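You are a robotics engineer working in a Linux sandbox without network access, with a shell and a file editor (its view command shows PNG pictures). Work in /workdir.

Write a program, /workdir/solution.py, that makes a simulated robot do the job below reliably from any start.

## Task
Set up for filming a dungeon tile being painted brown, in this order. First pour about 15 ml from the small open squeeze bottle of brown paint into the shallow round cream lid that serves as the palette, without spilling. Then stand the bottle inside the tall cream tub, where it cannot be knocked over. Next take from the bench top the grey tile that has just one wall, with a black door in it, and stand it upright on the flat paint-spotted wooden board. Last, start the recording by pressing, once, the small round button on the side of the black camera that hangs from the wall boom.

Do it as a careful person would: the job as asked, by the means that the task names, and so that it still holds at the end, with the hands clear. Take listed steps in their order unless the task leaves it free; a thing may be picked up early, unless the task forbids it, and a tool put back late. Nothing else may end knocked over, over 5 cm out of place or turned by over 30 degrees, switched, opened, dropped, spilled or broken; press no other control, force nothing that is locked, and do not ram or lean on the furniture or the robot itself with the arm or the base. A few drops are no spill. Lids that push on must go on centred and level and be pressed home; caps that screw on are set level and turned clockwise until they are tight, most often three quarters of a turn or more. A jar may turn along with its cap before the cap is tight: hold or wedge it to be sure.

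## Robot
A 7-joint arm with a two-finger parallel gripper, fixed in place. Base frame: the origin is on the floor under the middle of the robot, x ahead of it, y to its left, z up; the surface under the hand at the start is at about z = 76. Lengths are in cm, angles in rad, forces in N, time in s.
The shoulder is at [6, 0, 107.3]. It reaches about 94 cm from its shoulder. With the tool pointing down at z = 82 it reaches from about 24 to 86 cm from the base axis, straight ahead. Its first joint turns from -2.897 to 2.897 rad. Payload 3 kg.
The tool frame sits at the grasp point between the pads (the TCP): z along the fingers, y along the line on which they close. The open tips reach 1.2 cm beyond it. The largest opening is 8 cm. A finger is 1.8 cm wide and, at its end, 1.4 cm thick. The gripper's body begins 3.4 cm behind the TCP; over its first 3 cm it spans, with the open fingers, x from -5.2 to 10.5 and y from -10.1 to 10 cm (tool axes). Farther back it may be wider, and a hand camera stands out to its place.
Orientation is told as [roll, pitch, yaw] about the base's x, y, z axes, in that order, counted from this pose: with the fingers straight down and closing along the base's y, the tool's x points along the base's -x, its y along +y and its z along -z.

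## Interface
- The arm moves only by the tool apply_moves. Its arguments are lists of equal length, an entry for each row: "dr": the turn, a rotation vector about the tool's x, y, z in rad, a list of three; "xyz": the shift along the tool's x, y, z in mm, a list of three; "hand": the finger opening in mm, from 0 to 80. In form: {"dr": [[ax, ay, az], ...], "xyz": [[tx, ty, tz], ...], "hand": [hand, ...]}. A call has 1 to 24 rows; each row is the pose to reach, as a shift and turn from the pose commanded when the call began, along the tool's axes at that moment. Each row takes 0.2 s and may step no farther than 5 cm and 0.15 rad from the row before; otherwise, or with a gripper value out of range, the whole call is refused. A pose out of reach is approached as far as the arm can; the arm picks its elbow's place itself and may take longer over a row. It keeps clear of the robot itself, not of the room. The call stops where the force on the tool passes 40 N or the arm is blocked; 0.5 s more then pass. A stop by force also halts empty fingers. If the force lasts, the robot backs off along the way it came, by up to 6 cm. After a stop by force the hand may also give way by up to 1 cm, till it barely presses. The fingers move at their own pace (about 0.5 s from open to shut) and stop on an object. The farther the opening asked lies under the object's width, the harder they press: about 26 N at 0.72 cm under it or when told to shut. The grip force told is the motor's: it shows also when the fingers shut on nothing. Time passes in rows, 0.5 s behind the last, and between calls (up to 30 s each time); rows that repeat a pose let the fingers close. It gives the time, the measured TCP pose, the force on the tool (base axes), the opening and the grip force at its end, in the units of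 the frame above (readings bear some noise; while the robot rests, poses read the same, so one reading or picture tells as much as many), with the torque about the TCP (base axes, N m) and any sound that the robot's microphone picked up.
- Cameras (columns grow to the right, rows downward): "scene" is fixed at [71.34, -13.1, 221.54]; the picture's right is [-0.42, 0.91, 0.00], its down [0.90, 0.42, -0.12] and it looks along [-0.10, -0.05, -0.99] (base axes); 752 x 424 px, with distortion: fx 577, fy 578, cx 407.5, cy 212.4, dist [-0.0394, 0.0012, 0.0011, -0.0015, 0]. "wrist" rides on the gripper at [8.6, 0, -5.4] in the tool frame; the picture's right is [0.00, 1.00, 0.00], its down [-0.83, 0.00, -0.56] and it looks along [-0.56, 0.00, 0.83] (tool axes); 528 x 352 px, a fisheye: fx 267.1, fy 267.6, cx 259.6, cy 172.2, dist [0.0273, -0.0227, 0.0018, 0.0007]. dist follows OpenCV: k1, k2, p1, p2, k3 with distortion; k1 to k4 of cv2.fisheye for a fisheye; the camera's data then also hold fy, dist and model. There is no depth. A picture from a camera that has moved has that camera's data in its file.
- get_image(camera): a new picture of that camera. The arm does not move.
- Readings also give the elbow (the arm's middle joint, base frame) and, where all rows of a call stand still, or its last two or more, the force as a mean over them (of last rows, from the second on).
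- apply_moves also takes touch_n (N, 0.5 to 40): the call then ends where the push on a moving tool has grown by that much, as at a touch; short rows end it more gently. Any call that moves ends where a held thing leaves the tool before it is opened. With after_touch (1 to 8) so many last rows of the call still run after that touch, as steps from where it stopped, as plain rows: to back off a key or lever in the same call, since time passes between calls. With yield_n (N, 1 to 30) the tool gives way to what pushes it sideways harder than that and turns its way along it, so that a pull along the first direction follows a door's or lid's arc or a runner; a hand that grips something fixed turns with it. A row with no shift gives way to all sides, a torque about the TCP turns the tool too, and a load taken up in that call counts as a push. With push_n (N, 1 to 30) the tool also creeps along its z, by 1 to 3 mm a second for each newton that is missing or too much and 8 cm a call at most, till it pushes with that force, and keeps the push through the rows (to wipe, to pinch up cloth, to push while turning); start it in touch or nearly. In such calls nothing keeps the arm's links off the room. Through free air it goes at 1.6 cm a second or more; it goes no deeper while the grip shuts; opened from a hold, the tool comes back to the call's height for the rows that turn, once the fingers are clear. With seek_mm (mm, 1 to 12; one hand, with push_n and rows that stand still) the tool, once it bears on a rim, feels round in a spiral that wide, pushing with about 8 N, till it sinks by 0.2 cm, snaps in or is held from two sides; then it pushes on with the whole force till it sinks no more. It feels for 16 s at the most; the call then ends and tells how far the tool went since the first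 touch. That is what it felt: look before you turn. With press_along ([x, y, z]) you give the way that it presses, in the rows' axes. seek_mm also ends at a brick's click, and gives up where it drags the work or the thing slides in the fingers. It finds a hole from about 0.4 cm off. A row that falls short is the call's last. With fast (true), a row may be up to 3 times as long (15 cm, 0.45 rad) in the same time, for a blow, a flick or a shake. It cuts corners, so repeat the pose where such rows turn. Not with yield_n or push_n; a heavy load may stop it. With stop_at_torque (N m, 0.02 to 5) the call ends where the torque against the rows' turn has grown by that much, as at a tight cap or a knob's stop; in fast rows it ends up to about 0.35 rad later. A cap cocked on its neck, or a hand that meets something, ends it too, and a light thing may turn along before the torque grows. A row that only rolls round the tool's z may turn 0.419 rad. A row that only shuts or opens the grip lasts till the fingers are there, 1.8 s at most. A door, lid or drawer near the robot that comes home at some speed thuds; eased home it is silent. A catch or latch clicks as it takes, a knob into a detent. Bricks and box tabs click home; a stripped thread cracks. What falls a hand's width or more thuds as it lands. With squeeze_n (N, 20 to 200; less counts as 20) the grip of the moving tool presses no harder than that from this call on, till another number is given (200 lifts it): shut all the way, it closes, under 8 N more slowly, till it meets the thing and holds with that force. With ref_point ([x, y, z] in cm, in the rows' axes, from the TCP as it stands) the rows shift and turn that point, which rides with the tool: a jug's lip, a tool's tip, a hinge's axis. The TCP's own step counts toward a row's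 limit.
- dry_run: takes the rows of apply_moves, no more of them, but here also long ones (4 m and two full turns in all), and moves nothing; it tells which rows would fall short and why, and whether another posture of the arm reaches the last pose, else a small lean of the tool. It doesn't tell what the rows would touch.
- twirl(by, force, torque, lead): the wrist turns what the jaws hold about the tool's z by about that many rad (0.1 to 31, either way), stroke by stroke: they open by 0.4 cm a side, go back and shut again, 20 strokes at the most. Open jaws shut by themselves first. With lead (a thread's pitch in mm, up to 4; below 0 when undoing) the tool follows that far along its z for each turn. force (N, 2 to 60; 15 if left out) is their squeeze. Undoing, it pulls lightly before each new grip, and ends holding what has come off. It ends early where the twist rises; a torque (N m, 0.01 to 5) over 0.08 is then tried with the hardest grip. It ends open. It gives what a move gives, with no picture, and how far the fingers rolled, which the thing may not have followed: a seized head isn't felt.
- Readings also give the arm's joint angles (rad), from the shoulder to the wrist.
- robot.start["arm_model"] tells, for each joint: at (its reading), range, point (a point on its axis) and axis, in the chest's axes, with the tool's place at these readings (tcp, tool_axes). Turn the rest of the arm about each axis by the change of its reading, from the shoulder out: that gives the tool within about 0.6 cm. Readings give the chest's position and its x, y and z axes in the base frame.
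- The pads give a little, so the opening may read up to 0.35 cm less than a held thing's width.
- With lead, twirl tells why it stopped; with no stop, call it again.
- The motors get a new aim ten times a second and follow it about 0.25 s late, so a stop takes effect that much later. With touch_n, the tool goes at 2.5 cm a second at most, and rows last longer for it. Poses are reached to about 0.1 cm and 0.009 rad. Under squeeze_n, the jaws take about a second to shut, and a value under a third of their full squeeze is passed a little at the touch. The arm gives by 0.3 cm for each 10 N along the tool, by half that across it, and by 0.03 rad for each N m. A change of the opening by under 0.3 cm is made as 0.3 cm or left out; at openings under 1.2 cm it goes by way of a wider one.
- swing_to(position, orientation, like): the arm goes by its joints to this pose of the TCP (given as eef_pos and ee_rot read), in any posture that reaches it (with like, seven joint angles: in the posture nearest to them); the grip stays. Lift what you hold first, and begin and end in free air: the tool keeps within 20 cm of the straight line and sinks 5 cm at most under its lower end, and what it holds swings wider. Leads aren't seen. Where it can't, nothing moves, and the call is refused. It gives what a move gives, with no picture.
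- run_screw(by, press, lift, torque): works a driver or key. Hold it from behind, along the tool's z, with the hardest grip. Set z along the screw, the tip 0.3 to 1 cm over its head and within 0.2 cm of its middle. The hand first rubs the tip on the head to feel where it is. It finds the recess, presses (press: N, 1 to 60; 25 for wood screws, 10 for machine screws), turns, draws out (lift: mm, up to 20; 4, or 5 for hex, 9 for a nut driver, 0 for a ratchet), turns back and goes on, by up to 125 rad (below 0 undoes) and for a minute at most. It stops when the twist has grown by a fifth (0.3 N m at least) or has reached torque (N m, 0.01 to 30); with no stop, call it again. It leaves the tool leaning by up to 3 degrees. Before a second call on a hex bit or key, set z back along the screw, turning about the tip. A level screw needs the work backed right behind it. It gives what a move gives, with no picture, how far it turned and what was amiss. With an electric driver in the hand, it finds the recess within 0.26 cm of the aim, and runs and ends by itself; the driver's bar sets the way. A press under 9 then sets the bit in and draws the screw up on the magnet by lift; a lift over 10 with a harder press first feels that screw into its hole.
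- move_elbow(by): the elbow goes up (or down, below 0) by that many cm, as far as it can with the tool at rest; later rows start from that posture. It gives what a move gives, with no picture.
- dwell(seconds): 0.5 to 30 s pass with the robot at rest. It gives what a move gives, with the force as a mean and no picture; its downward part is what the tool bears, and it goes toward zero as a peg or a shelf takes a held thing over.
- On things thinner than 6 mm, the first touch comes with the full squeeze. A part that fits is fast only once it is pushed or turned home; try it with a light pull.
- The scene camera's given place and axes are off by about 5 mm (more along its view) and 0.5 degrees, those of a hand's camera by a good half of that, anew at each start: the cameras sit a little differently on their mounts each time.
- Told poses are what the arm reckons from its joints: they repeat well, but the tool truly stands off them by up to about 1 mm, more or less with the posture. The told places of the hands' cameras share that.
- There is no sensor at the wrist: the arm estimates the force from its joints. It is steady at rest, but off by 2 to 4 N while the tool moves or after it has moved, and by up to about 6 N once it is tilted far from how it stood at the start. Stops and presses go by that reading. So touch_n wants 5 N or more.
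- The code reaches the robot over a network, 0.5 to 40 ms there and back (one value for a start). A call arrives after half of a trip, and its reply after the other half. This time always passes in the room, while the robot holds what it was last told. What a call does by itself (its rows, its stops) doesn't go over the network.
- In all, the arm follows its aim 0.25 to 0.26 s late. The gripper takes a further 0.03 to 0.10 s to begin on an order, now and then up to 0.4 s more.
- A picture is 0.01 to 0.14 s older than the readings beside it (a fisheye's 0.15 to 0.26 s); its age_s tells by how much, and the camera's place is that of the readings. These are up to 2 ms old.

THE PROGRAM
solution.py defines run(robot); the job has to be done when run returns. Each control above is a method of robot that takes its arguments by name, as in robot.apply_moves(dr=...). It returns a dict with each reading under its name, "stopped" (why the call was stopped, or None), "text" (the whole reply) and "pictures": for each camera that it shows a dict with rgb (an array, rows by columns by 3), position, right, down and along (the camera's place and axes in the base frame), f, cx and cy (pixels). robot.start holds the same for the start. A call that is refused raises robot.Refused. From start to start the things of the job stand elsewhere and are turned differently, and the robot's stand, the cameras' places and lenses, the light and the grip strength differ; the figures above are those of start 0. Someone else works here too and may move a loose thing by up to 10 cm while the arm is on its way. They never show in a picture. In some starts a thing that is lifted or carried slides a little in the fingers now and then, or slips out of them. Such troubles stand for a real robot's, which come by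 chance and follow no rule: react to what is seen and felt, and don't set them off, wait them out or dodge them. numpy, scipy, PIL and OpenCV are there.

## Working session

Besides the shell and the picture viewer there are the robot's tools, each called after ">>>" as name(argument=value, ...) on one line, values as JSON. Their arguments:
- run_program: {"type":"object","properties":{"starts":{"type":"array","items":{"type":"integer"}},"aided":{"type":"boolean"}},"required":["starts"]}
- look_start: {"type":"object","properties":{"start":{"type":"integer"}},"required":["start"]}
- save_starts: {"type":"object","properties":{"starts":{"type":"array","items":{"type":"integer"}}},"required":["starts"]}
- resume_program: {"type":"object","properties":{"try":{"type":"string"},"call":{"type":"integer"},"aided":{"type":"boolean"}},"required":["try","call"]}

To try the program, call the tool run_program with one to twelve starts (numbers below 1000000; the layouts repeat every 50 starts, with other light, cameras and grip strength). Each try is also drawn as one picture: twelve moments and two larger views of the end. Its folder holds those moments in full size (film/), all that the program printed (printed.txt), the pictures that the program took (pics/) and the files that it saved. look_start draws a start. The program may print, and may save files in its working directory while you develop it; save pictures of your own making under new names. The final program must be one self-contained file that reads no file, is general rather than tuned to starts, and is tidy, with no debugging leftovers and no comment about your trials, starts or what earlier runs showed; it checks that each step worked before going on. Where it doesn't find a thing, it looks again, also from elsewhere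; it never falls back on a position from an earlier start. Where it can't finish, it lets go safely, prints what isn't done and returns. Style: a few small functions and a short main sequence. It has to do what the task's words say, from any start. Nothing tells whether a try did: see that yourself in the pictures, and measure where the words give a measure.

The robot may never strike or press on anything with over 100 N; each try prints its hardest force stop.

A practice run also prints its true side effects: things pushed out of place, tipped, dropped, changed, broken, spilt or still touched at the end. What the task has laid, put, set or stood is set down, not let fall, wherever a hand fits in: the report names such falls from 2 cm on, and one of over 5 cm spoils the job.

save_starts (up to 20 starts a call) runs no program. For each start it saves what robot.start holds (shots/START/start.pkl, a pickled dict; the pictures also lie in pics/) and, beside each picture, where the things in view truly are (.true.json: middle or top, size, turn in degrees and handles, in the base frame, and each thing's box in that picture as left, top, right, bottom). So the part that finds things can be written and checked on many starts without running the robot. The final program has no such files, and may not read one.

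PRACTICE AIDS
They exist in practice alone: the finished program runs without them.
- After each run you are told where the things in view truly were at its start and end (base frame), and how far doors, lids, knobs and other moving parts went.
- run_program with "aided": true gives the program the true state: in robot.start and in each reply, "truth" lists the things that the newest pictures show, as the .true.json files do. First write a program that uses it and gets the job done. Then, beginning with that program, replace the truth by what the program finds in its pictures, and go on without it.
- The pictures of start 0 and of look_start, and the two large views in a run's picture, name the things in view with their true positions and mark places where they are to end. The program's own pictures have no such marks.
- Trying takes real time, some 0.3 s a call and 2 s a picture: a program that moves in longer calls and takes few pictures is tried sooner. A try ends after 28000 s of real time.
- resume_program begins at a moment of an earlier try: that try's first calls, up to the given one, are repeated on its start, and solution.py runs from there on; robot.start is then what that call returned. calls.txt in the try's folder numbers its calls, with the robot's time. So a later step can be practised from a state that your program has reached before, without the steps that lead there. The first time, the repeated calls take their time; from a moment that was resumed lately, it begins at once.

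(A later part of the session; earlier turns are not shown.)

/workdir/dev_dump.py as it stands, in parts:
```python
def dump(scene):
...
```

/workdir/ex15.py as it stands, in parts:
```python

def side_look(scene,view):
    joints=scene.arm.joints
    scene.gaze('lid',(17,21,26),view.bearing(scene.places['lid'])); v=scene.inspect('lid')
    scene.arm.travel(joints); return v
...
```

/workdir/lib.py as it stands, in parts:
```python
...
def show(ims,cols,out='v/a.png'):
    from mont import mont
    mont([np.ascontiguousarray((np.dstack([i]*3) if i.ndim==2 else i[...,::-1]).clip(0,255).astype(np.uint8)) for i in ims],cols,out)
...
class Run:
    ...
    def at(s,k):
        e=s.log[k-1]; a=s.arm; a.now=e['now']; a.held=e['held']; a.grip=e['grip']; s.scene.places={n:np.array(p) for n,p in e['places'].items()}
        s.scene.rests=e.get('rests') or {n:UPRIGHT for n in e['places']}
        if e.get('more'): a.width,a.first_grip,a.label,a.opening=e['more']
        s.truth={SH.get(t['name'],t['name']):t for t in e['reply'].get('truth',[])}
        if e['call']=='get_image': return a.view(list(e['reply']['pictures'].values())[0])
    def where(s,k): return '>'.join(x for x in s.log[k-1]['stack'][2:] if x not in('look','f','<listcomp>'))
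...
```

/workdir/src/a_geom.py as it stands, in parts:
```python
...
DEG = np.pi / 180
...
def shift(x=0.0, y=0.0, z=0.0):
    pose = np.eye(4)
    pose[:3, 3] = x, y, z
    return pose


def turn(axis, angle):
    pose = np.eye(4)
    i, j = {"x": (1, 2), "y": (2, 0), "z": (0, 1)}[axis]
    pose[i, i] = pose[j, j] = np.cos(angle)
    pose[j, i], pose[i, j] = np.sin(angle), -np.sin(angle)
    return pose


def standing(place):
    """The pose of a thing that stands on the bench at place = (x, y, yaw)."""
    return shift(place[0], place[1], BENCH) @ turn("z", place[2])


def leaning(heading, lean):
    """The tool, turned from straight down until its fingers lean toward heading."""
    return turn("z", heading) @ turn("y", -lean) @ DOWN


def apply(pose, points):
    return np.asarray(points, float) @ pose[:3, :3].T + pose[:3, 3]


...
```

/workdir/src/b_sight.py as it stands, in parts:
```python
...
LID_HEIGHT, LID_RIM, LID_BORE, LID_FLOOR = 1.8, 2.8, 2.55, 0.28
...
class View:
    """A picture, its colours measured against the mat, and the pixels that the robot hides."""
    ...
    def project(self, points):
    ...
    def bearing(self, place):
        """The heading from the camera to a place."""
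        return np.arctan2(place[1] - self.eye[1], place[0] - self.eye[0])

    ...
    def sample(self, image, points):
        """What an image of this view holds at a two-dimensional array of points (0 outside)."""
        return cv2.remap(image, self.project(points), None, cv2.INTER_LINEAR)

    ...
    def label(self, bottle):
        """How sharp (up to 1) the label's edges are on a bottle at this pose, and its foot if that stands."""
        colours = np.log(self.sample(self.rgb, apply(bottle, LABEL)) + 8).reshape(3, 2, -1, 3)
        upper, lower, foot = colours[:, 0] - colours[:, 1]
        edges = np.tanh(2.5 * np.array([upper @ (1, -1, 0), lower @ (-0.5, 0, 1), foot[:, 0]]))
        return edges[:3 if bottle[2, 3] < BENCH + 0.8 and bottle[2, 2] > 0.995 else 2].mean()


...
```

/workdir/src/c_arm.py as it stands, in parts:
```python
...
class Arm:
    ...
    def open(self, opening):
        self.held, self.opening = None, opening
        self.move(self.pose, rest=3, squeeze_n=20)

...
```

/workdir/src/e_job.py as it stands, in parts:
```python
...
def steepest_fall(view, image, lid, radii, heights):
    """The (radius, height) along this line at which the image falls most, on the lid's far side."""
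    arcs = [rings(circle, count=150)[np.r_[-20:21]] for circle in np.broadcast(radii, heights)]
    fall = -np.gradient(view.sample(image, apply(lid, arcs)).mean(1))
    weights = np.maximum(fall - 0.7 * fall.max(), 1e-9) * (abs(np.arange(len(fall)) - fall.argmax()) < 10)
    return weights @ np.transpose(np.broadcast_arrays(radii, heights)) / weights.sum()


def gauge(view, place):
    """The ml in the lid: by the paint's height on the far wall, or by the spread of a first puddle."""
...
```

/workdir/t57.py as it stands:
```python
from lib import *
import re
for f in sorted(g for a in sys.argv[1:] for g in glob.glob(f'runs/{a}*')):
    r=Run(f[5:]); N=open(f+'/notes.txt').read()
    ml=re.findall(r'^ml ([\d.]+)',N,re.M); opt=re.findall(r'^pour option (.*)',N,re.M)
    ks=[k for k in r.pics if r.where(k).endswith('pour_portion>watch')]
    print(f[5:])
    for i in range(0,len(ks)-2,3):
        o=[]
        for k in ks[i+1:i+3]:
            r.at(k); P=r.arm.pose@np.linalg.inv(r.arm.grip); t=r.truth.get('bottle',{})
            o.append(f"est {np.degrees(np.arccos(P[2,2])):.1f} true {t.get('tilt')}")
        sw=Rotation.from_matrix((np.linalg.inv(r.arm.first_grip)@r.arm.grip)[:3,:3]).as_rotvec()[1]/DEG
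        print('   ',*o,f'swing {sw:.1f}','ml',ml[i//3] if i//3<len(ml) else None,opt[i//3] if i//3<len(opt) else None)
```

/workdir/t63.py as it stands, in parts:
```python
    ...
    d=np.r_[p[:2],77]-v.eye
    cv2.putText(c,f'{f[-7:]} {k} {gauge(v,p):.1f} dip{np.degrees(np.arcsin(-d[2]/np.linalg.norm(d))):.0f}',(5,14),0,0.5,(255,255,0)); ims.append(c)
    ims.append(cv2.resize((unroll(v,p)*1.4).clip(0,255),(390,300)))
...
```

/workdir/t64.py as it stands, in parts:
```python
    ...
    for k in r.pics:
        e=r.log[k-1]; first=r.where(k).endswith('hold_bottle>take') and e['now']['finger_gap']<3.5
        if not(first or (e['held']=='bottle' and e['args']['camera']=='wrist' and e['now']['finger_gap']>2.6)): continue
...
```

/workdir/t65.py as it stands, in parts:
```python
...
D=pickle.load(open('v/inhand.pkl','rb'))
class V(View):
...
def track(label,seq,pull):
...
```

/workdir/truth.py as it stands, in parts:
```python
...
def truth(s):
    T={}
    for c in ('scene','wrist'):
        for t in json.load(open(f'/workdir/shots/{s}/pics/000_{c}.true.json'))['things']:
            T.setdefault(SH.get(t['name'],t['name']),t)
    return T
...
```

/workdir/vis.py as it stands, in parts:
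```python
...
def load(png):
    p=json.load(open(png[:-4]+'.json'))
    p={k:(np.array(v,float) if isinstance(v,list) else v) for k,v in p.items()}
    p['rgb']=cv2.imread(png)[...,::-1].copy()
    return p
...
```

```bash
cd /workdir; export OMP_NUM_THREADS=1 OPENBLAS_NUM_THREADS=1
python3 t57.py 052 | cut -c1-150
cat > t67.py <<'E'
from lib import *
note=lambda *a:None
ims=[]
for f in sys.argv[1:]:
    r=Run(f); ks=[k for k in r.pics if r.where(k).endswith('inspect') and 'free' not in r.where(k) and 'lid' in r.log[k]['places']]
    ks=[k for k in ks if 'side_look' not in r.where(k)][:5]
    for k in (ks+[ks[-1]]*5)[:5]:
        v=r.at(k); p=r.log[k]['places']['lid']; im=v.camera['rgb']
        u=v.project([*p[:2],77.2]); c=cv2.getRectSubPix(im,(120,90),(float(u[0]),float(u[1]))); c=cv2.resize((c*1.4).clip(0,255),None,fx=2.5,fy=2.5,interpolation=cv2.INTER_CUBIC)
        d=np.r_[p[:2],77]-v.eye
        cv2.putText(c,f'{f[-7:]} {k} {gauge(v,p):.1f} dip{np.degrees(np.arcsin(-d[2]/np.linalg.norm(d))):.0f}',(5,14),0,0.5,(255,255,0)); ims.append(c)
show(ims,5)
E
python3 t67.py 052_start28 052_start31 052_start33 052_start36 052_start121
```

```text
052_start121
    est 82.5 true 81 est 82.4 true 81 swing 0.2 ml 3.7 [3.93 0.6  4.4 ]
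    est 84.4 true 84 est 84.0 true 83 swing -0.8 ml 7.7 [3.93 0.6  6.5 ]
    est 85.5 true 85 est 85.6 true 85 swing -0.2 ml 10.8 [ 6.02 -0.9   6.5 ]
    est 87.2 true 86 est 87.3 true 86 swing 6.8 ml 8.9 [ 6.02 -0.9   6.5 ]
    est 88.5 true 86 est 88.8 true 88 swing 9.9 ml 16.2 [ 6.02 -0.9   6.5 ]
052_start223
    est 81.5 true 81 est 81.7 true 81 swing -0.3 ml 3.9 [ 1.31 -0.6   4.4 ]
    est 82.9 true 83 est 82.7 true 83 swing 0.0 ml 6.5 [ 1.31 -0.6   4.4 ]
    est 84.6 true 84 est 84.4 true 84 swing -0.0 ml 8.1 [ 1.31 -0.6   4.4 ]
    est 85.9 true 86 est 86.0 true 86 swing -0.3 ml 10.6 [ 1.31 -0.6   4.4 ]
    est 87.4 true 87 est 87.3 true 87 swing 0.2 ml 12.0 [ 1.31 -0.6   4.4 ]
052_start28
    est 82.9 true 82 est 82.9 true 82 swing -0.5 ml 5.6 [5.24 0.6  4.4 ]
    est 83.9 true 83 est 83.9 true 83 swing -0.3 ml 7.2 [5.24 0.6  4.4 ]
    est 85.6 true 82 est 85.6 true 86 swing 8.8 ml 9.5 [5.24 0.6  6.5 ]
    est 87.3 true 87 est 87.4 true 87 swing 11.8 ml 9.5 [4.71 0.9  6.5 ]
    est 88.3 true 88 est 88.3 true 88 swing 17.0 ml 15.2 [4.71 0.9  8.5 ]
052_start29
    est 82.9 true 82 est 82.9 true 82 swing 5.5 ml 3.3 [2.88 0.9  6.5 ]
    est 84.0 true 82 est 84.6 true 83 swing 12.1 ml 5.3 [2.88 0.9  6.5 ]
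    est 86.2 true 87 est 86.3 true 87 swing -0.7 ml 1.6 [2.62 0.9  6.5 ]
    est 87.0 true 85 est 87.7 true 87 swing 11.4 ml 8.0 [2.62 0.9  6.5 ]
052_start30
    est 83.7 true 82 est 83.6 true 82 swing -1.1 ml 3.7 [ 2.36 -0.6   4.4 ]
052_start31
    est 83.1 true 83 est 83.1 true 83 swing 0.6 ml 6.2 [2.88 0.9  8.5 ]
    est 84.8 true 85 est 84.8 true 85 swing 0.6 ml 7.7 [2.88 0.9  8.5 ]
    est 86.4 true 86 est 86.3 true 86 swing 0.6 ml 9.0 [2.88 0.9  8.5 ]
    est 88.0 true 88 est 88.0 true 88 swing 0.3 ml 12.8 [2.88 0.9  8.5 ]
    est 89.4 true 89 est 89.5 true 89 swing 0.5 ml 17.6 [2.88 0.9  8.5 ]
052_start32
    est 81.6 true 79 est 81.8 true 82 swing 4.9 ml 4.4 [4.71 0.9  6.5 ]
    est 83.1 true 84 est 83.3 true 84 swing 4.7 ml 7.9 [4.45 0.9  6.5 ]
    est 84.6 true 85 est 84.6 true 85 swing 5.0 ml 9.7 [4.45 0.9  6.5 ]
    est 85.1 true 103 est 77.1 true 79 swing 1.0 ml 29.4 [4.45 0.9  6.5 ]
    est 86.6 true 88 est 78.7 true 80 swing 0.8 ml 29.5 [4.45 0.9  8.5 ]
052_start325
    est 80.7 true 81 est 80.8 true 81 swing -0.8 ml 2.2 [ 2.62 -0.9   6.5 ]
    est 82.4 true 83 est 82.2 true 83 swing -0.4 ml 3.0 [ 2.62 -0.9   6.5 ]
    est 83.3 true 84 est 83.2 true 84 swing -0.3 ml 7.0 [ 2.62 -0.9   6.5 ]
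    est 85.1 true 85 est 85.1 true 85 swing -0.1 ml 10.6 [ 2.62 -0.9   6.5 ]
    est 86.8 true 87 est 86.9 true 87 swing -0.1 ml 10.3 [ 2.62 -0.9   6.5 ]
052_start33
    est 80.5 true 80 est 80.4 true 80 swing -0.8 ml 0.9 [ 1.05 -0.3   4.4 ]
    est 82.3 true 82 est 82.1 true 82 swing -0.6 ml 4.4 [ 1.05 -0.3   4.4 ]
    est 83.4 true 83 est 83.4 true 83 swing -0.0 ml 7.0 [ 1.57 -0.3   4.4 ]
    est 84.9 true 85 est 85.1 true 85 swing -0.1 ml 7.5 [ 1.57 -0.3   4.4 ]
    est 86.5 true 86 est 86.2 true 86 swing 0.3 ml 9.5 [ 1.57 -0.3   4.4 ]
052_start36
    est 82.7 true 83 est 82.7 true 83 swing 2.1 ml 6.0 [ 4.71 -0.3   4.4 ]
    est 84.4 true 83 est 84.2 true 83 swing 6.5 ml 5.7 [ 4.71 -0.3   4.4 ]
    est 85.6 true 84 est 85.6 true 84 swing 6.4 ml 6.6 [ 4.71 -0.3   4.4 ]
    est 87.3 true 85 est 87.0 true 85 swing 11.0 ml 7.0 [ 4.71 -0.3   4.4 ]
    est 88.6 true 87 est 88.6 true 87 swing 10.9 ml 7.0 [ 4.71 -0.3   4.4 ]
052_start37
    est 82.4 true 82 est 82.4 true 82 swing 1.2 ml 2.6 [3.4 0.9 8.5]
    est 84.2 true 83 est 84.2 true 83 swing 9.9 ml 4.6 [3.67 0.9  6.5 ]
    est 85.1 true 86 est 85.1 true 86 swing 1.2 ml 9.2 [3.4 0.9 8.5]
    est 86.9 true 87 est 86.6 true 87 swing 0.7 ml 9.7 [3.67 0.9  6.5 ]
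    est 88.2 true 89 est 88.3 true 89 swing 0.9 ml 9.5 [3.4 0.9 6.5]
052_start38
    est 82.7 true 80 est 82.8 true 80 swing -2.2 ml 0.0 [ 2.62 -0.3   4.4 ]
    est 84.0 true 81 est 84.3 true 81 swing -2.1 ml 1.8 [ 2.62 -0.3   4.4 ]
    est 85.9 true 86 est 86.2 true 86 swing 0.4 ml 1.0 [ 2.36 -0.3   4.4 ]
    est 87.3 true 86 est 86.9 true 86 swing 0.9 ml 1.4 [ 2.36 -0.3   4.4 ]
    est 88.5 true 87 est 88.8 true 87 swing 0.9 ml 1.8 [ 2.36 -0.3   4.4 ]
  covered 0.81 rim 2.76 level -0.57
  covered 0.97 rim 2.78 level 0.64
  covered 1.0 rim 2.76 level 0.76
  covered 1.0 rim 2.78 level 0.76
  covered 1.0 rim 2.79 level 1.04
  covered 0.72 rim 2.88 level 0.59
  covered 0.99 rim 2.87 level 0.66
  covered 1.0 rim 2.87 level 0.73
  covered 0.82 rim 2.87 level 0.92
  covered 1.0 rim 2.85 level 1.16
  covered 0.12 rim 2.75 level 0.22
  covered 0.62 rim 2.77 level -0.64
  covered 0.89 rim 2.78 level 0.63
  covered 1.0 rim 2.79 level 0.66
  covered 1.0 rim 2.78 level 0.75
  covered 0.86 rim 2.85 level -0.0
  covered 0.82 rim 2.8 level -0.06
  covered 0.94 rim 2.81 level 0.14
  covered 1.0 rim 2.81 level 0.6
  covered 1.0 rim 2.81 level 0.58
  covered 0.53 rim 2.78 level -0.26
  covered 1.0 rim 2.74 level 0.66
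  covered 1.0 rim 2.75 level 0.82
  covered 1.0 rim 2.77 level 0.72
  covered 1.0 rim 2.75 level 1.09
```

View /workdir/v/a.png

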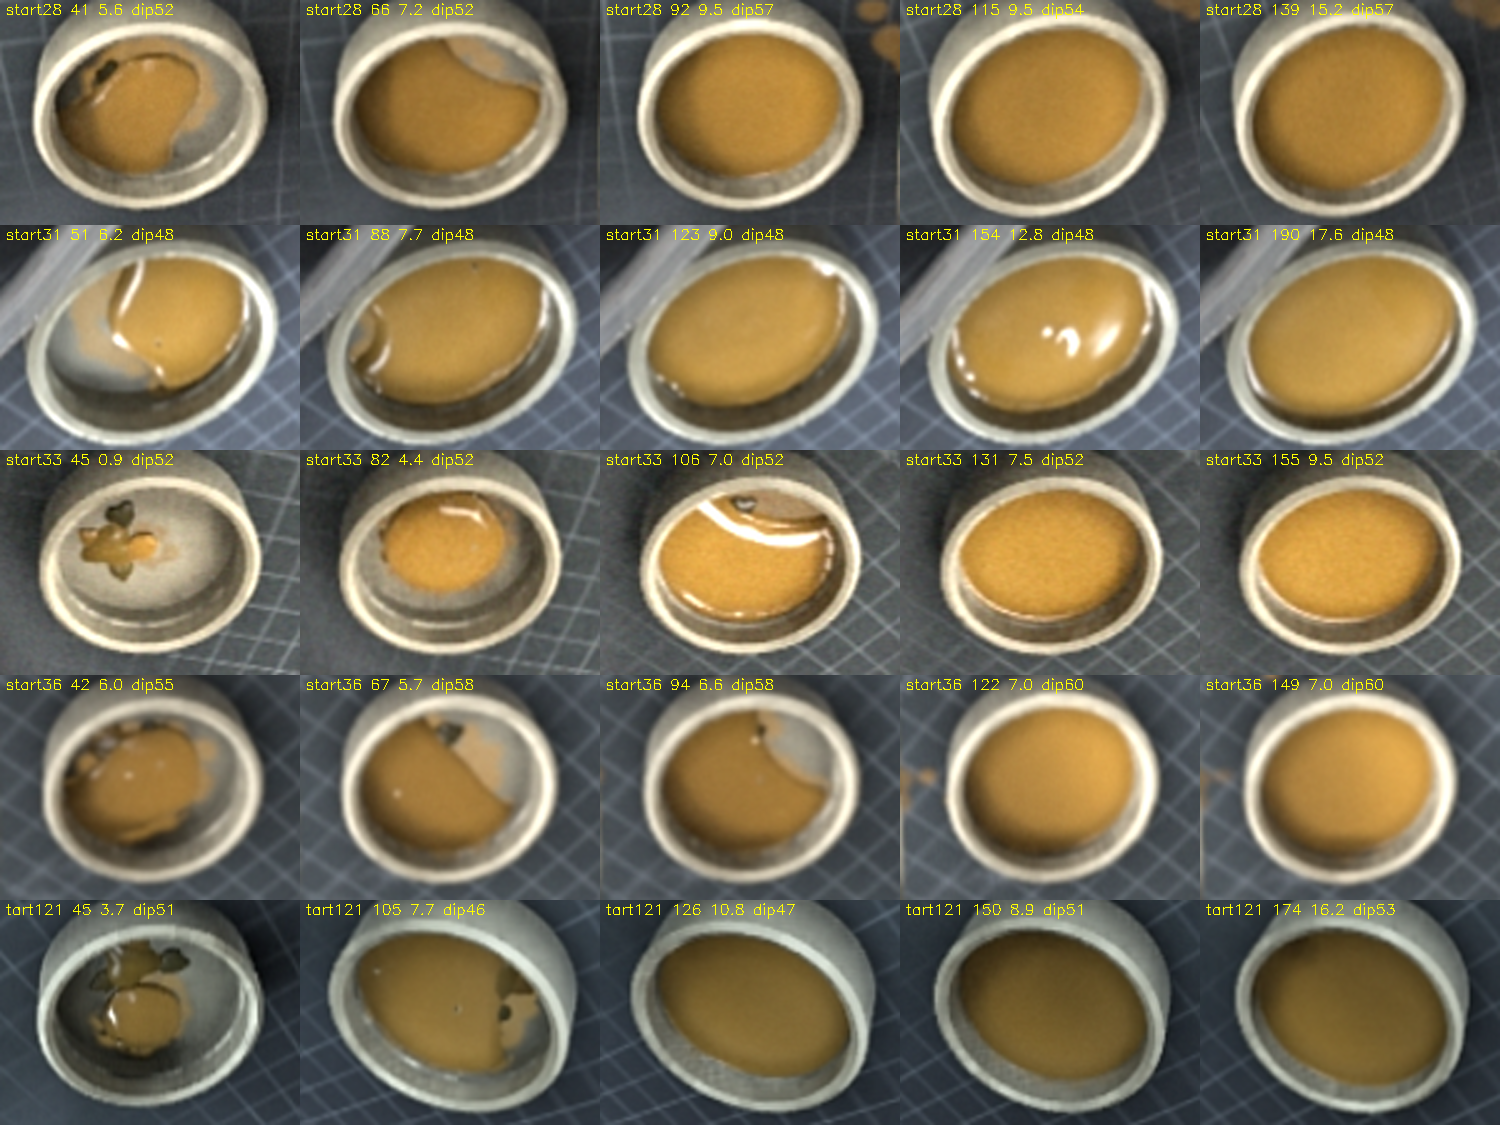

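```bash
cd /workdir; export OMP_NUM_THREADS=1 OPENBLAS_NUM_THREADS=1
cat > t68.py <<'E'
from lib import *
note=lambda *a:None
ims=[]
for f in sys.argv[1:]:
    r=Run(f); ks=[k for k in r.pics if r.log[k-1]['held']=='bottle' and r.log[k-1]['args']['camera']=='wrist']
    first=[k for k in r.pics if r.where(k).endswith('hold_bottle>take')][:1]
    insp=[k for k in ks if r.where(k).endswith('inspect')][:1]
    pour=[k for k in ks if r.where(k).endswith('pour_portion>watch')][-1:]
    st=[k for k in ks if 'stow' in r.where(k)][-1:]
    for k in first+insp+pour+st:
        v=r.at(k); im=v.camera['rgb'][30:330,110:410]
        c=cv2.resize((im*1.5).clip(0,255),None,fx=1.25,fy=1.25,interpolation=cv2.INTER_CUBIC)
        cv2.putText(c,f"{f[-7:]} {k} {r.truth.get('bottle',{}).get('tilt')}",(5,14),0,0.5,(255,255,0)); ims.append(c)
show(ims,4)
E
python3 t68.py 039_start18 039_start23 035_start8
```

```text
(no output)
```

View /workdir/v/a.png

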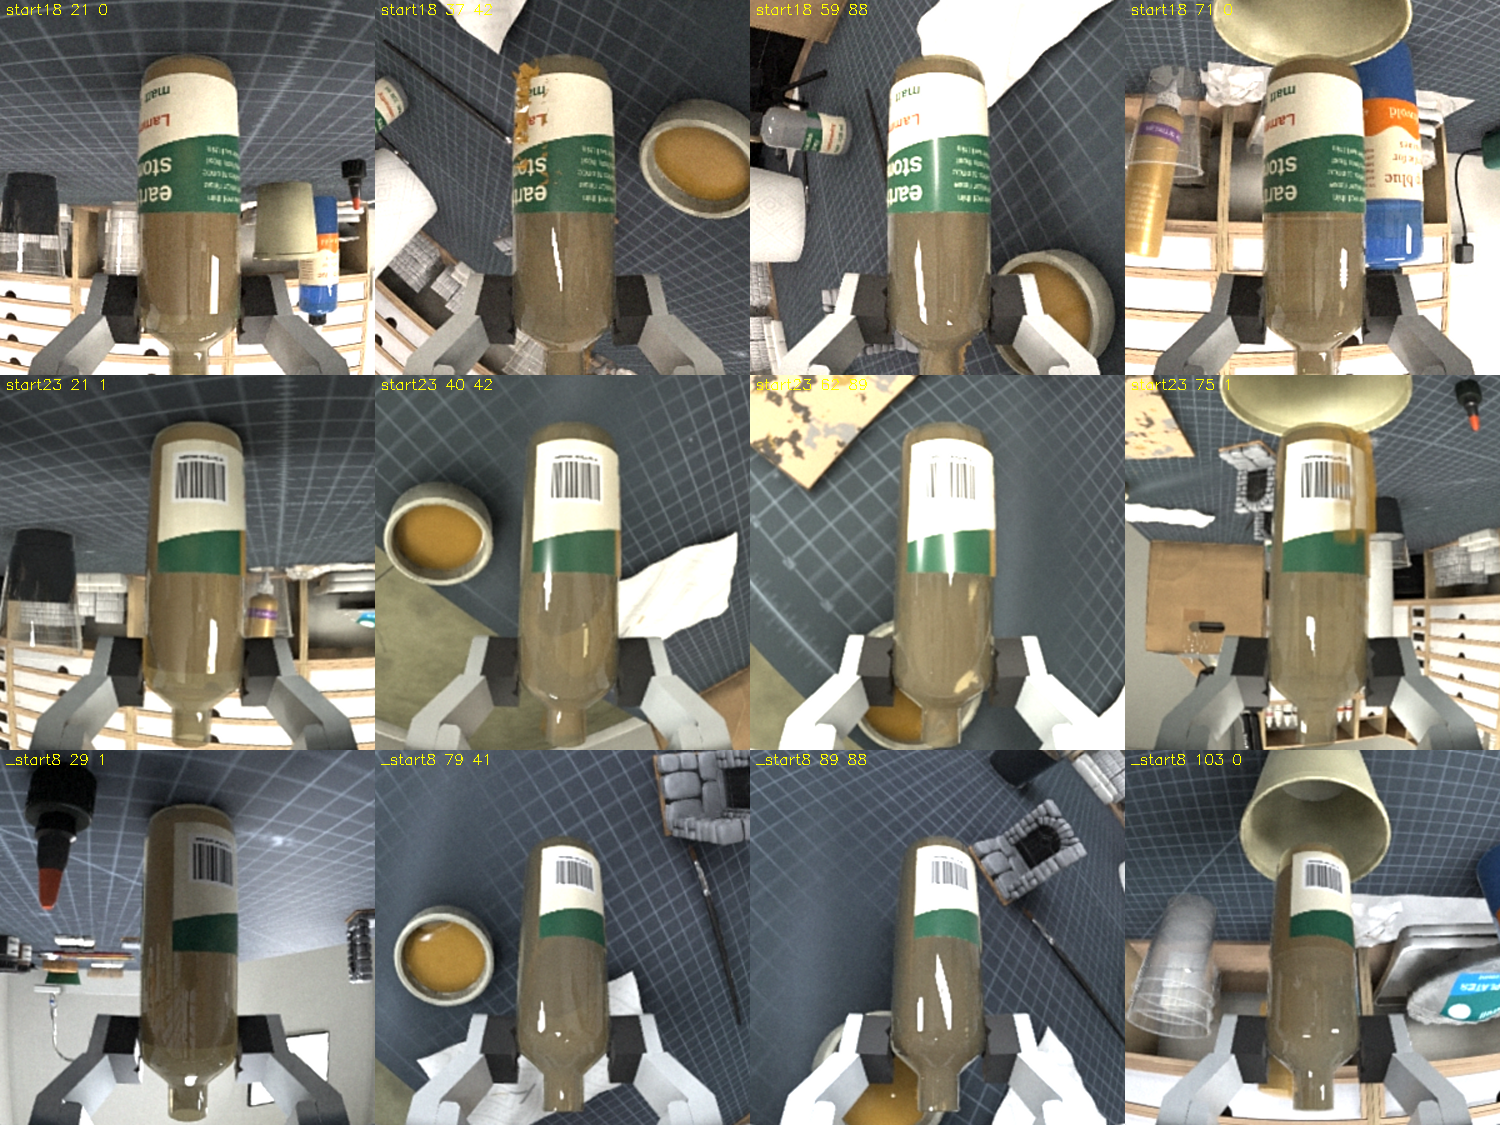

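```bash
cd /workdir; export OMP_NUM_THREADS=1 OPENBLAS_NUM_THREADS=1
python3 t67.py 052_start29 052_start37 052_start38 052_start325 039_start27 039_start21 > /dev/null
```

```text
(no output)
```

View /workdir/v/a.png

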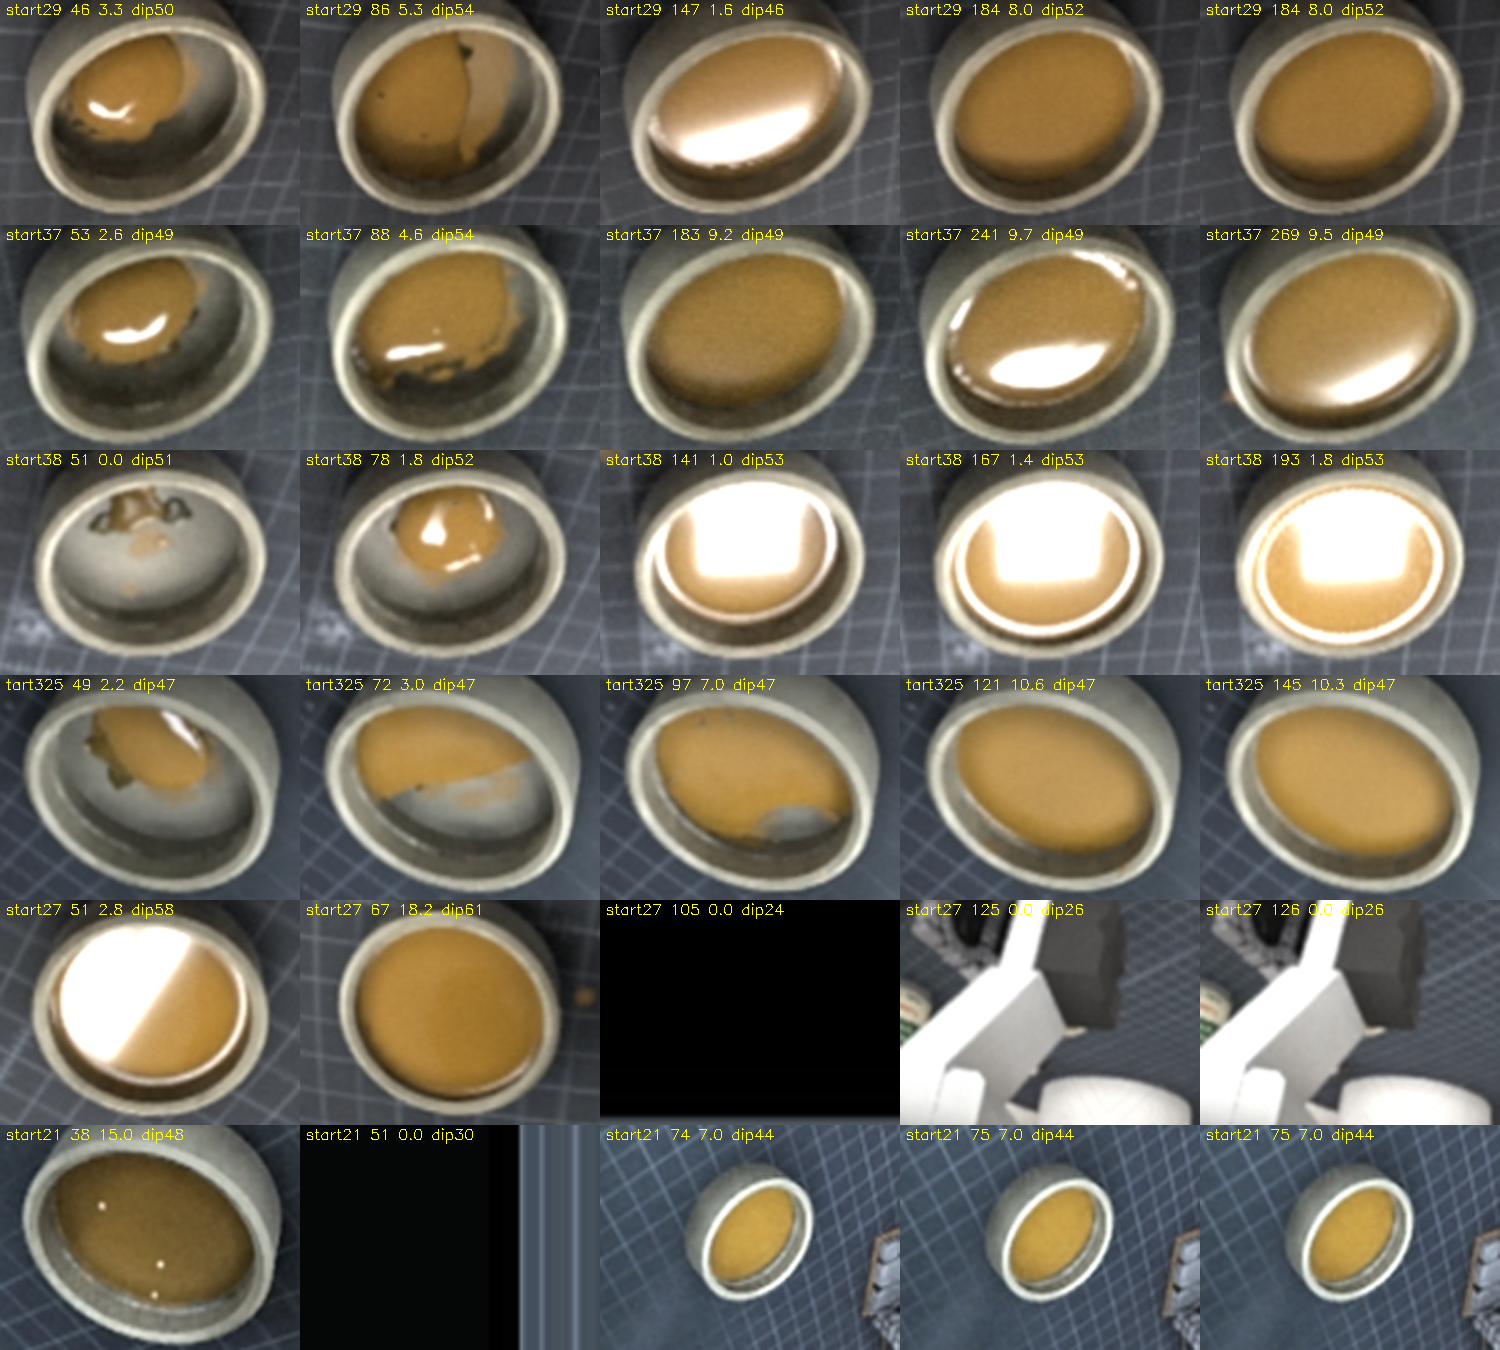

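```bash
cd /workdir; export OMP_NUM_THREADS=1 OPENBLAS_NUM_THREADS=1
cat > t69.py <<'E'
from t65 import *
def lab(v,b): return View.label(v,b)
R=[]
for f,s in D:
    if not s: continue
    o=track(lab,s,0.3); R.append((f,s,o))
pickle.dump([(f,o) for f,s,o in R],open('v/track.pkl','wb'))
print(D[0][1][0]['t'])
for f,s,o in R:
    w=o[:,6]>0
    if not w.any(): continue
    # true centre and tilt in the tool frame
    c0=apply(np.linalg.inv(s[0]['T']),s[0]['t']['centre'])
    out=[]
    for e,row in zip(s,o):
        if row[6] and e['t']['tilt']>78:
            c=apply(np.linalg.inv(e['T']),e['t']['centre'])
            first=shift(z=8)@leaning(0,np.arccos(-s[0]['T'][2,2]))
            d=first[:3,:3]@(c-c0); kin=np.degrees(np.arccos((e['T']@np.linalg.inv(first))[2,2]))
            out.append((row[5],row[1],kin-e['t']['tilt'],d[0],d[2]))
    out=np.array(out); groups=np.split(out,np.nonzero(abs(np.diff(out[:,0]))>1.5)[0]+1)
    print(f[:3]+f[9:].rjust(4),' | '.join('sw %.1f err %.1f kin %.1f dx %.2f dz %.2f'%tuple(g.mean(0)) for g in groups))
E
python3 t69.py
```

```text
{'name': 'earth stone paint bottle', 'centre': [82.0, 26.5, 81.1], 'size': [3.2, 3.2, 10.1], 'yaw': 33.0, 'tilt': 1, 'foot_top_z': [76.0, 86.2]}
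035  13 sw 0.3 err 0.5 kin 0.7 dx -0.04 dz -0.01
035  17 sw -0.7 err 1.8 kin 1.2 dx -0.03 dz -0.01
035  18 sw -0.6 err -0.6 kin -1.0 dx -0.07 dz -0.06Traceback (most recent call last):
  File "/workdir/t69.py", line 21, in <module>
    out=np.array(out); groups=np.split(out,np.nonzero(abs(np.diff(out[:,0]))>1.5)[0]+1)
                                                                  ~~~^^^^^
IndexError: too many indices for array: array is 1-dimensional, but 2 were indexed
```

```bash
cd /workdir; export OMP_NUM_THREADS=1 OPENBLAS_NUM_THREADS=1
cat > t69.py <<'E'
from t65 import *
O=dict(pickle.load(open('v/track.pkl','rb')))
for f,s in D:
    if not s: continue
    out=[]
    o=[o for g,o in pickle.load(open('v/track.pkl','rb')) if g==f and o[0,0]==s[0]['k']][0]
    c0=apply(np.linalg.inv(s[0]['T']),s[0]['t']['centre'])
    for e,row in zip(s,o):
        if e['t']['tilt']>30 and 'pour' in e['where']:
            c=apply(np.linalg.inv(e['T']),e['t']['centre'])
            first=shift(z=8)@leaning(0,np.arccos(-s[0]['T'][2,2]))
            d=first[:3,:3]@(c-c0); kin=np.degrees(np.arccos((e['T']@np.linalg.inv(first))[2,2]))
            if e['t']['tilt']>78: out.append((row[5],row[1],kin-e['t']['tilt'],d[0],d[2]))
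    if not out: continue
    out=np.array(out); groups=np.split(out,np.nonzero(abs(np.diff(out[:,0]))>1.5)[0]+1)
    print(f[:3]+f[9:].rjust(4),'t0',s[0]['t']['tilt'],' | '.join('n%d '%len(g)+'sw %.1f err %.1f kin %.1f dx %.2f dz %.2f'%tuple(g.mean(0)) for g in groups))
E
python3 t69.py
```

```text
035  13 t0 1 n4 sw 0.3 err 0.5 kin 0.7 dx -0.04 dz -0.01
035  17 t0 2 n7 sw -0.7 err 1.8 kin 1.2 dx -0.03 dz -0.01
035  18 t0 1 n1 sw -0.6 err -0.6 kin -1.0 dx -0.07 dz -0.06
035  18 t0 1 n5 sw -0.2 err 0.8 kin 0.6 dx -0.06 dz -0.11
035  19 t0 1 n7 sw -0.2 err -0.2 kin -0.4 dx -0.05 dz -0.04
035   2 t0 1 n5 sw -2.2 err 0.1 kin -1.3 dx 0.03 dz -0.07
035   8 t0 1 n5 sw 20.0 err 0.7 kin 18.3 dx 0.93 dz -0.25
039  18 t0 0 n7 sw -0.6 err 0.4 kin 0.0 dx -0.04 dz -0.09
039  20 t0 1 n8 sw -1.2 err 0.9 kin -0.2 dx 0.05 dz -0.05
039  21 t0 0 n2 sw -1.0 err 0.8 kin 0.2 dx 0.05 dz 0.00
039  23 t0 1 n7 sw -1.1 err 1.0 kin -0.1 dx -0.07 dz -0.03
039  25 t0 0 n6 sw -1.0 err 1.2 kin 0.5 dx -0.02 dz 0.12
039  26 t0 1 n5 sw -0.5 err 0.1 kin -0.3 dx 0.04 dz 0.10
039  27 t0 1 n3 sw 5.1 err 2.2 kin 6.4 dx 0.12 dz -0.25 | n3 sw 10.7 err 2.5 kin 12.7 dx 0.33 dz -0.30
052 121 t0 1 n2 sw -0.3 err 1.6 kin 1.4 dx 0.06 dz -0.02
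052 121 t0 1 n4 sw -0.8 err 0.8 kin 0.3 dx -0.01 dz -0.06 | n2 sw 6.5 err 1.4 kin 5.4 dx 0.37 dz -0.21 | n2 sw 9.5 err 1.0 kin 6.9 dx 0.46 dz -0.18
052 223 t0 0 n10 sw -0.3 err 0.4 kin 0.2 dx -0.02 dz -0.02
052  28 t0 1 n4 sw -0.6 err 1.0 kin 0.5 dx 0.06 dz 0.02 | n2 sw 8.7 err -0.2 kin 7.0 dx 0.62 dz 0.02 | n2 sw 11.5 err 0.5 kin 7.6 dx 0.78 dz 0.04 | n3 sw 16.7 err 0.6 kin 11.0 dx 1.00 dz 0.02
052  29 t0 0 n2 sw 5.2 err 1.2 kin 4.4 dx 0.26 dz -0.19 | n2 sw 11.8 err 2.1 kin 9.5 dx 0.48 dz -0.33
052  29 t0 1 n2 sw -1.2 err -0.5 kin -1.3 dx 0.26 dz 0.00 | n1 sw 8.8 err 0.0 kin 5.5 dx 0.76 dz -0.05 | n2 sw 10.8 err 1.0 kin 7.7 dx 0.83 dz -0.05
052  29 t0 1 n1 sw -1.8 err 0.6 kin -0.6 dx -0.08 dz -0.04 | n1 sw 0.3 err 1.2 kin 1.4 dx 0.07 dz -0.06
052  30 t0 1 n2 sw -1.4 err 1.9 kin 0.7 dx -0.16 dz 0.14
052  31 t0 1 n11 sw 0.2 err 0.4 kin 0.5 dx -0.00 dz -0.04
052  32 t0 1 n6 sw 4.5 err -0.1 kin 2.7 dx 0.12 dz -0.06 | n1 sw 8.8 err 0.3 kin 5.8 dx 0.36 dz -0.08
052  32 t0 1 n6 sw 0.0 err -0.7 kin -0.7 dx -0.07 dz -0.08
052 325 t0 2 n10 sw -0.5 err -0.3 kin -0.5 dx 0.08 dz 0.04
052  33 t0 0 n10 sw -0.4 err 0.7 kin 0.3 dx 0.08 dz -0.05
052  36 t0 0 n2 sw 1.6 err 0.3 kin 1.9 dx 0.10 dz -0.11 | n4 sw 6.0 err 2.0 kin 7.8 dx 0.11 dz -0.36 | n4 sw 10.5 err 2.4 kin 12.5 dx 0.33 dz -0.31
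052  37 t0 1 n2 sw 0.9 err 0.6 kin 1.2 dx 0.02 dz -0.10 | n2 sw 9.5 err 1.5 kin 7.4 dx 0.34 dz -0.13
052  37 t0 1 n2 sw 0.8 err -0.6 kin -0.1 dx 0.18 dz -0.05
052  37 t0 1 n5 sw 0.7 err -0.1 kin 0.3 dx 0.03 dz -0.10
052  38 t0 1 n4 sw -2.5 err 3.5 kin 1.1 dx -0.06 dz 0.05
052  38 t0 0 n8 sw -0.0 err 1.7 kin 1.7 dx 0.04 dz 0.05
```

```bash
cd /workdir; export OMP_NUM_THREADS=1 OPENBLAS_NUM_THREADS=1
cat > t70.py <<'E'
from t65 import *
TR=pickle.load(open('v/track.pkl','rb'))
def flanks(v,b,R,steps,gain):
    eye=apply(np.linalg.inv(b),v.eye)
    a=np.arctan2(eye[1],eye[0])+np.array([-1,1])[:,None,None]*np.arccos(1.6/np.hypot(*eye[:2]))
    r=R+np.array([1,-1])[:,None,None,None]*np.array(steps)[:,None]
    P=np.stack(np.broadcast_arrays(r*np.cos(a),r*np.sin(a),np.linspace(0.6,6.2,30)),-1)
    c=np.log(v.sample(v.rgb,apply(b,P.reshape(2,-1,3)))+8)
    return np.tanh(gain*np.linalg.norm(c[0]-c[1],axis=1)).mean()
def fine(v,P,R,steps,gain,w):
    pose=lambda s:P@shift(s[0],s[1],s[2]+4)@turn('y',s[3]/4)@turn('x',s[4]/4)@shift(z=-4)
    mis=lambda s:-(v.label(pose(s))+w*flanks(v,pose(s),R,steps,gain))
    b=minimize(mis,np.zeros(5),method='Nelder-Mead',options={'initial_simplex':[np.zeros(5),*np.eye(5)*0.08],'xatol':2e-3,'fatol':1e-4})
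    return pose(b.x),b.x
def base(s):
    # coarse poses from the present tracker
    out=[]
    for e in s:
        v=V(e); T=e['T']
        if e['first']: first=shift(z=8)@leaning(0,np.arccos(-T[2,2])); last=np.zeros(4); ranges=(np.arange(-1.2,1.3,0.2),(-0.15,0.15),np.arange(-0.3,0.4,0.1),[0])
        elif e['t']['tilt']<78: out.append(None); continue
        else: ranges=([0],(-0.15,0.15),np.arange(-0.4,1.5,0.2),np.arange(-9,40,3)*DEG)
        grip=lambda s:shift(*s[:3])@first@turn('y',s[3])
        mis=lambda s:0.1*s[0]**2+0.5*s[1]**2+0.1*(s[3]-last[3])**2-v.label(T@np.linalg.inv(grip(s)))
        S=np.array(list(product(*ranges))); st=min(S,key=mis)
        b=minimize(mis,st,method='Nelder-Mead',options={'initial_simplex':[st,*st+np.diag(np.ptp(S,axis=0)/20)],'xatol':2e-3})
        if e['first']: first=grip(b.x*(1,0,1,1)); out.append(None)
        else: last=b.x; out.append(T@np.linalg.inv(grip(b.x)))
    return out
if not os.path.exists('v/base.pkl'): pickle.dump([base(s) if s else [] for f,s in D],open('v/base.pkl','wb'))
B=pickle.load(open('v/base.pkl','rb'))
tilt=lambda P:np.degrees(np.arccos(P[2,2]))
if __name__=='__main__':
  for opt in eval(sys.argv[1]):
    rows=[]
    for (f,s),ps in zip(D,B):
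        E=[(tilt(P)-e['t']['tilt'],tilt(fine(V(e),P,*opt)[0])-e['t']['tilt']) for e,P in zip(s,ps) if P is not None and 'pour' in e['where'] and e['t']['tilt']<95][:6]
        if E: rows.append((f,np.array(E)))
    A=np.concatenate([e for _,e in rows]); print(opt,'old',A[:,0].mean().round(2),A[:,0].std().round(2),'new',A[:,1].mean().round(2),A[:,1].std().round(2),'within',np.mean([e[:,1].std() for _,e in rows]).round(2))
    print('  ',' '.join(f"{f[9:]}:{e[:,1].mean():.1f}" for f,e in rows),flush=True)
E
time python3 t70.py "[(1.6,(0.03,0.06),2,1),(1.6,(0.03,0.08,0.15),2,1),(1.6,(0.04,),1,2)]"
```

```text
(1.6, (0.03, 0.06), 2, 1) old 0.72 0.94 new 0.79 1.01 within 0.51
   13:0.2 17:1.1 18:0.3 18:0.9 19:0.0 2:-0.0 8:0.1 18:0.8 20:0.2 21:1.2 23:1.6 25:0.8 26:0.6 27:2.2 121:1.3 121:1.0 223:0.2 28:1.2 29:1.0 29:0.3 29:1.7 30:1.2 31:0.3 32:-0.1 32:0.3 325:0.9 33:2.6 36:1.6 37:0.9 37:-0.1 37:0.2 38:2.1 38:-0.0
(1.6, (0.03, 0.08, 0.15), 2, 1) old 0.72 0.94 new 0.89 1.07 within 0.45
   13:0.3 17:1.8 18:0.0 18:0.8 19:0.2 2:-0.1 8:0.8 18:0.7 20:1.3 21:1.2 23:1.5 25:0.6 26:0.7 27:0.2 121:1.5 121:1.2 223:-0.0 28:3.1 29:0.4 29:0.1 29:1.8 30:1.2 31:0.2 32:-0.1 32:0.2 325:0.8 33:2.4 36:2.1 37:0.8 37:0.1 37:0.3 38:3.2 38:0.7
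(1.6, (0.04,), 1, 2) old 0.72 0.94 new 0.66 0.99 within 0.49
   13:0.3 17:0.9 18:0.4 18:0.7 19:-0.2 2:0.4 8:0.2 18:0.9 20:0.2 21:0.3 23:1.3 25:1.0 26:0.6 27:0.5 121:1.3 121:1.4 223:0.2 28:1.2 29:0.6 29:0.1 29:1.7 30:1.4 31:0.5 32:-0.1 32:0.7 325:0.9 33:2.3 36:1.5 37:1.0 37:-0.3 37:0.3 38:0.5 38:-0.4
real	1m26.226s
user	1m25.324s
sys	0m0.657s
```

```bash
cd /workdir; export OMP_NUM_THREADS=1 OPENBLAS_NUM_THREADS=1
cat > t71.py <<'E'
# cache: lid pictures after portions, with the volume by true tilt
from lib import *
note=lambda *a:None
ml=lambda t:np.interp(t,[79,80,81,82,83,84,85,86,87,88,89,91,95,103],[0,1,2.2,3.7,5.3,7,8.6,10.7,13,15.3,17.6,21.5,27,33])
L=[]
for f in sorted(g for a in sys.argv[1:] for g in glob.glob(f'runs/{a}*')):
    if not os.path.exists(f+'/log.pkl'): continue
    try: r=Run(f[5:])
    except Exception as e: print(f,'skip'); continue
    top=0; seq=[]
    for k in r.pics:
        e=r.log[k-1]; w=r.where(k)
        if e['args']['camera']!='wrist': continue
        T=[t for t in e['reply'].get('truth',[]) if t['name']=='earth stone paint bottle']
        if T and e['held']=='bottle' and 'pour' in w and 'watch' in w: seq.append(T[0]['tilt'])
        if w.endswith('inspect') and e['held']=='bottle' and 'stow' not in w and k<len(r.log):
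            if len(seq)>1: top=max(top,np.mean(seq[-2:]),max(seq)-0.5)
            seq=[]
            v=r.at(k); p=r.log[k]['places']['lid']; t=r.truth.get('lid')
            if t is None or np.linalg.norm(p[:2]-t['centre'][:2])>0.8: continue
            L.append(dict(f=f[5:],k=k,ml=float(ml(top)),top=top,cam=v.camera,eye=v.eye,tint=v.tint,place=p,side='side_look' in w))
pickle.dump(L,open('v/lids.pkl','wb')); print(len(L))
for f in dict.fromkeys(e['f'] for e in L): print(f,[e['top'] for e in L if e['f']==f])
E
python3 t71.py 034 035 039 051 052 2>&1 | sed 's/np.float64//g; s/[()]//g'
```

```text
152
034_start11 [0, 0]
034_start13 [0, 0]
034_start14 [0, 0]
034_start15 [0, 0]
034_start16 [0, 0]
034_start8 [0]
035_start13 [85.0, 87.0]
035_start17 [84.0, 87.0, 89.0]
035_start18 [85.0, 87.0]
035_start19 [87.0, 87.0, 89.0]
035_start2 [86.0, 88.0]
035_start8 [85.0, 88.0]
039_start18 [86.0, 87.0, 88.0]
039_start20 [85.5, 88.0, 88.0]
039_start21 [85.0]
039_start23 [85.0, 87.0, 89.0]
039_start25 [85.0, 87.0, 88.0]
039_start26 [86.0, 89.0]
039_start27 [89.0, 91.0]
052_start121 [81.0, 81.0, 83.5, 83.5, 85.0, 85.0, 86.0, 86.0, 87.5, 87.5]
052_start223 [81.0, 81.0, 83.0, 83.0, 84.0, 84.0, 86.0, 86.0, 87.0, 87.0]
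052_start28 [82.0, 82.0, 83.0, 83.0, 85.5, 85.5, 87.0, 87.0, 88.0, 88.0]
052_start29 [82.0, 82.0, 82.5, 82.5, 87.0, 87.0, 87.0, 87.0]
052_start30 [82.0, 82.0]
052_start31 [83.0, 83.0, 85.0, 85.0, 86.0, 86.0, 88.0, 88.0, 89.0, 89.0]
052_start32 [81.5, 81.5, 84.0, 84.0, 85.0, 85.0, 102.5, 102.5, 102.5, 102.5]
052_start325 [81.0, 81.0, 83.0, 83.0, 84.0, 84.0, 85.0, 85.0, 87.0, 87.0]
052_start33 [80.0, 80.0, 82.0, 82.0, 83.0, 83.0, 85.0, 85.0, 86.0, 86.0]
052_start36 [83.0, 83.0, 83.0, 83.0, 84.0, 84.0, 85.0, 85.0, 87.0, 87.0]
052_start37 [82.0, 82.0, 83.0, 83.0, 86.0, 86.0, 87.0, 87.0, 89.0, 89.0]
052_start38 [80.0, 80.0, 81.0, 81.0, 86.0, 86.0, 100.5, 100.5, 101.5, 101.5]
```

```bash
cd /workdir; export OMP_NUM_THREADS=1 OPENBLAS_NUM_THREADS=1
cat > t72.py <<'E'
from lib import *
note=lambda *a:None
L=[e for e in pickle.load(open('v/lids.pkl','rb')) if e['f']>'035']
class V(View):
    def __init__(s,e):
        s.camera=e['cam']; s.eye=e['eye']; s.axes=np.array([s.camera[k] for k in('right','down','along')]); s.rgb=s.camera['rgb'].astype(np.float32); s.tint=e['tint']
def seat(v,p):
    lid=standing([*p[:2],v.bearing(p)])
    rim=steepest_fall(v,v.rgb[...,0].copy(),lid,LID_RIM+np.linspace(-0.4,0.4,33),LID_HEIGHT)[0]
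    return lid@shift(rim-LID_RIM)
if __name__=='__main__':
    ims=[]; S=sorted([e for e in L if 8<e['ml']<22],key=lambda e:e['ml'])[int(sys.argv[1])::2]
    for e in S:
        v=V(e); lid=seat(v,e['place']); z=np.linspace(2.4,-0.4,85); a=np.linspace(-1.1,1.1,90)
        P=np.stack(np.broadcast_arrays(LID_BORE*np.cos(a),LID_BORE*np.sin(a),z[:,None]),-1)
        im=v.sample(v.rgb,apply(lid,P)); w=np.log((im[...,0]+8)/(im[...,2]+8))
        wm=cv2.applyColorMap((w*170).clip(0,255).astype(np.uint8),cv2.COLORMAP_TURBO)[...,::-1]
        c=cv2.resize(np.hstack([(im*1.4).clip(0,255),wm]).astype(np.uint8),None,fx=1.4,fy=2)
        h=LID_FLOOR+e['ml']/20; cv2.line(c,(110,int((2.4-h)*60)),(142,int((2.4-h)*60)),(255,0,255)); 
        d=np.r_[e['place'][:2],77]-v.eye
        cv2.putText(c,f"{e['f'][9:]} {e['ml']:.0f} g{gauge(v,e['place']):.0f} d{np.degrees(np.arcsin(-d[2]/np.linalg.norm(d))):.0f} r{np.linalg.norm(d):.0f}",(3,12),0,0.45,(255,255,0)); ims.append(c)
    show(ims,6)
E
python3 t72.py 0
```

```text
  covered 1.0 rim 2.79 level 0.76
  covered 1.0 rim 2.83 level 0.47
  covered 1.0 rim 2.77 level 0.69
  covered 1.0 rim 2.75 level 0.82
  covered 0.99 rim 2.87 level 0.66
  covered 1.0 rim 2.72 level 0.76
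  covered 1.0 rim 2.77 level 0.81
  covered 1.0 rim 2.79 level 0.66
  covered 1.0 rim 2.81 level 0.6
  covered 0.96 rim 2.8 level 0.63
  covered 1.0 rim 2.77 level 0.77
  covered 1.0 rim 2.81 level 0.78
  covered 1.0 rim 2.77 level 0.72
  covered 1.0 rim 2.8 level 0.81
  covered 1.0 rim 2.87 level 0.73
  covered 1.0 rim 2.78 level 0.75
  covered 0.97 rim 2.78 level 0.74
  covered 0.14 rim 2.85 level 0.55
  covered 1.0 rim 2.78 level 0.98
  covered 1.0 rim 2.79 level 0.96
  covered 1.0 rim 2.83 level 0.9
  covered 1.0 rim 2.77 level 0.74
  covered 1.0 rim 2.78 level 0.88
  covered 1.0 rim 2.78 level 0.76
  covered 0.22 rim 2.77 level 0.33
  covered 1.0 rim 2.78 level 0.68
  covered 1.0 rim 2.79 level 0.79
  covered 1.0 rim 2.81 level 0.58
  covered 0.58 rim 2.8 level 0.76
  covered 1.0 rim 2.75 level 1.09
  covered 1.0 rim 2.76 level 1.05
  covered 1.0 rim 2.8 level 1.14
  covered 0.96 rim 2.79 level 0.98
  covered 1.0 rim 2.79 level 1.04
  covered 0.82 rim 2.87 level 0.92
  covered 1.0 rim 2.75 level 1.22
  covered 1.0 rim 2.76 level 1.07
  covered 0.4 rim 2.84 level 0.77
  covered 1.0 rim 2.76 level 1.2
  covered 1.0 rim 2.78 level 1.21
```

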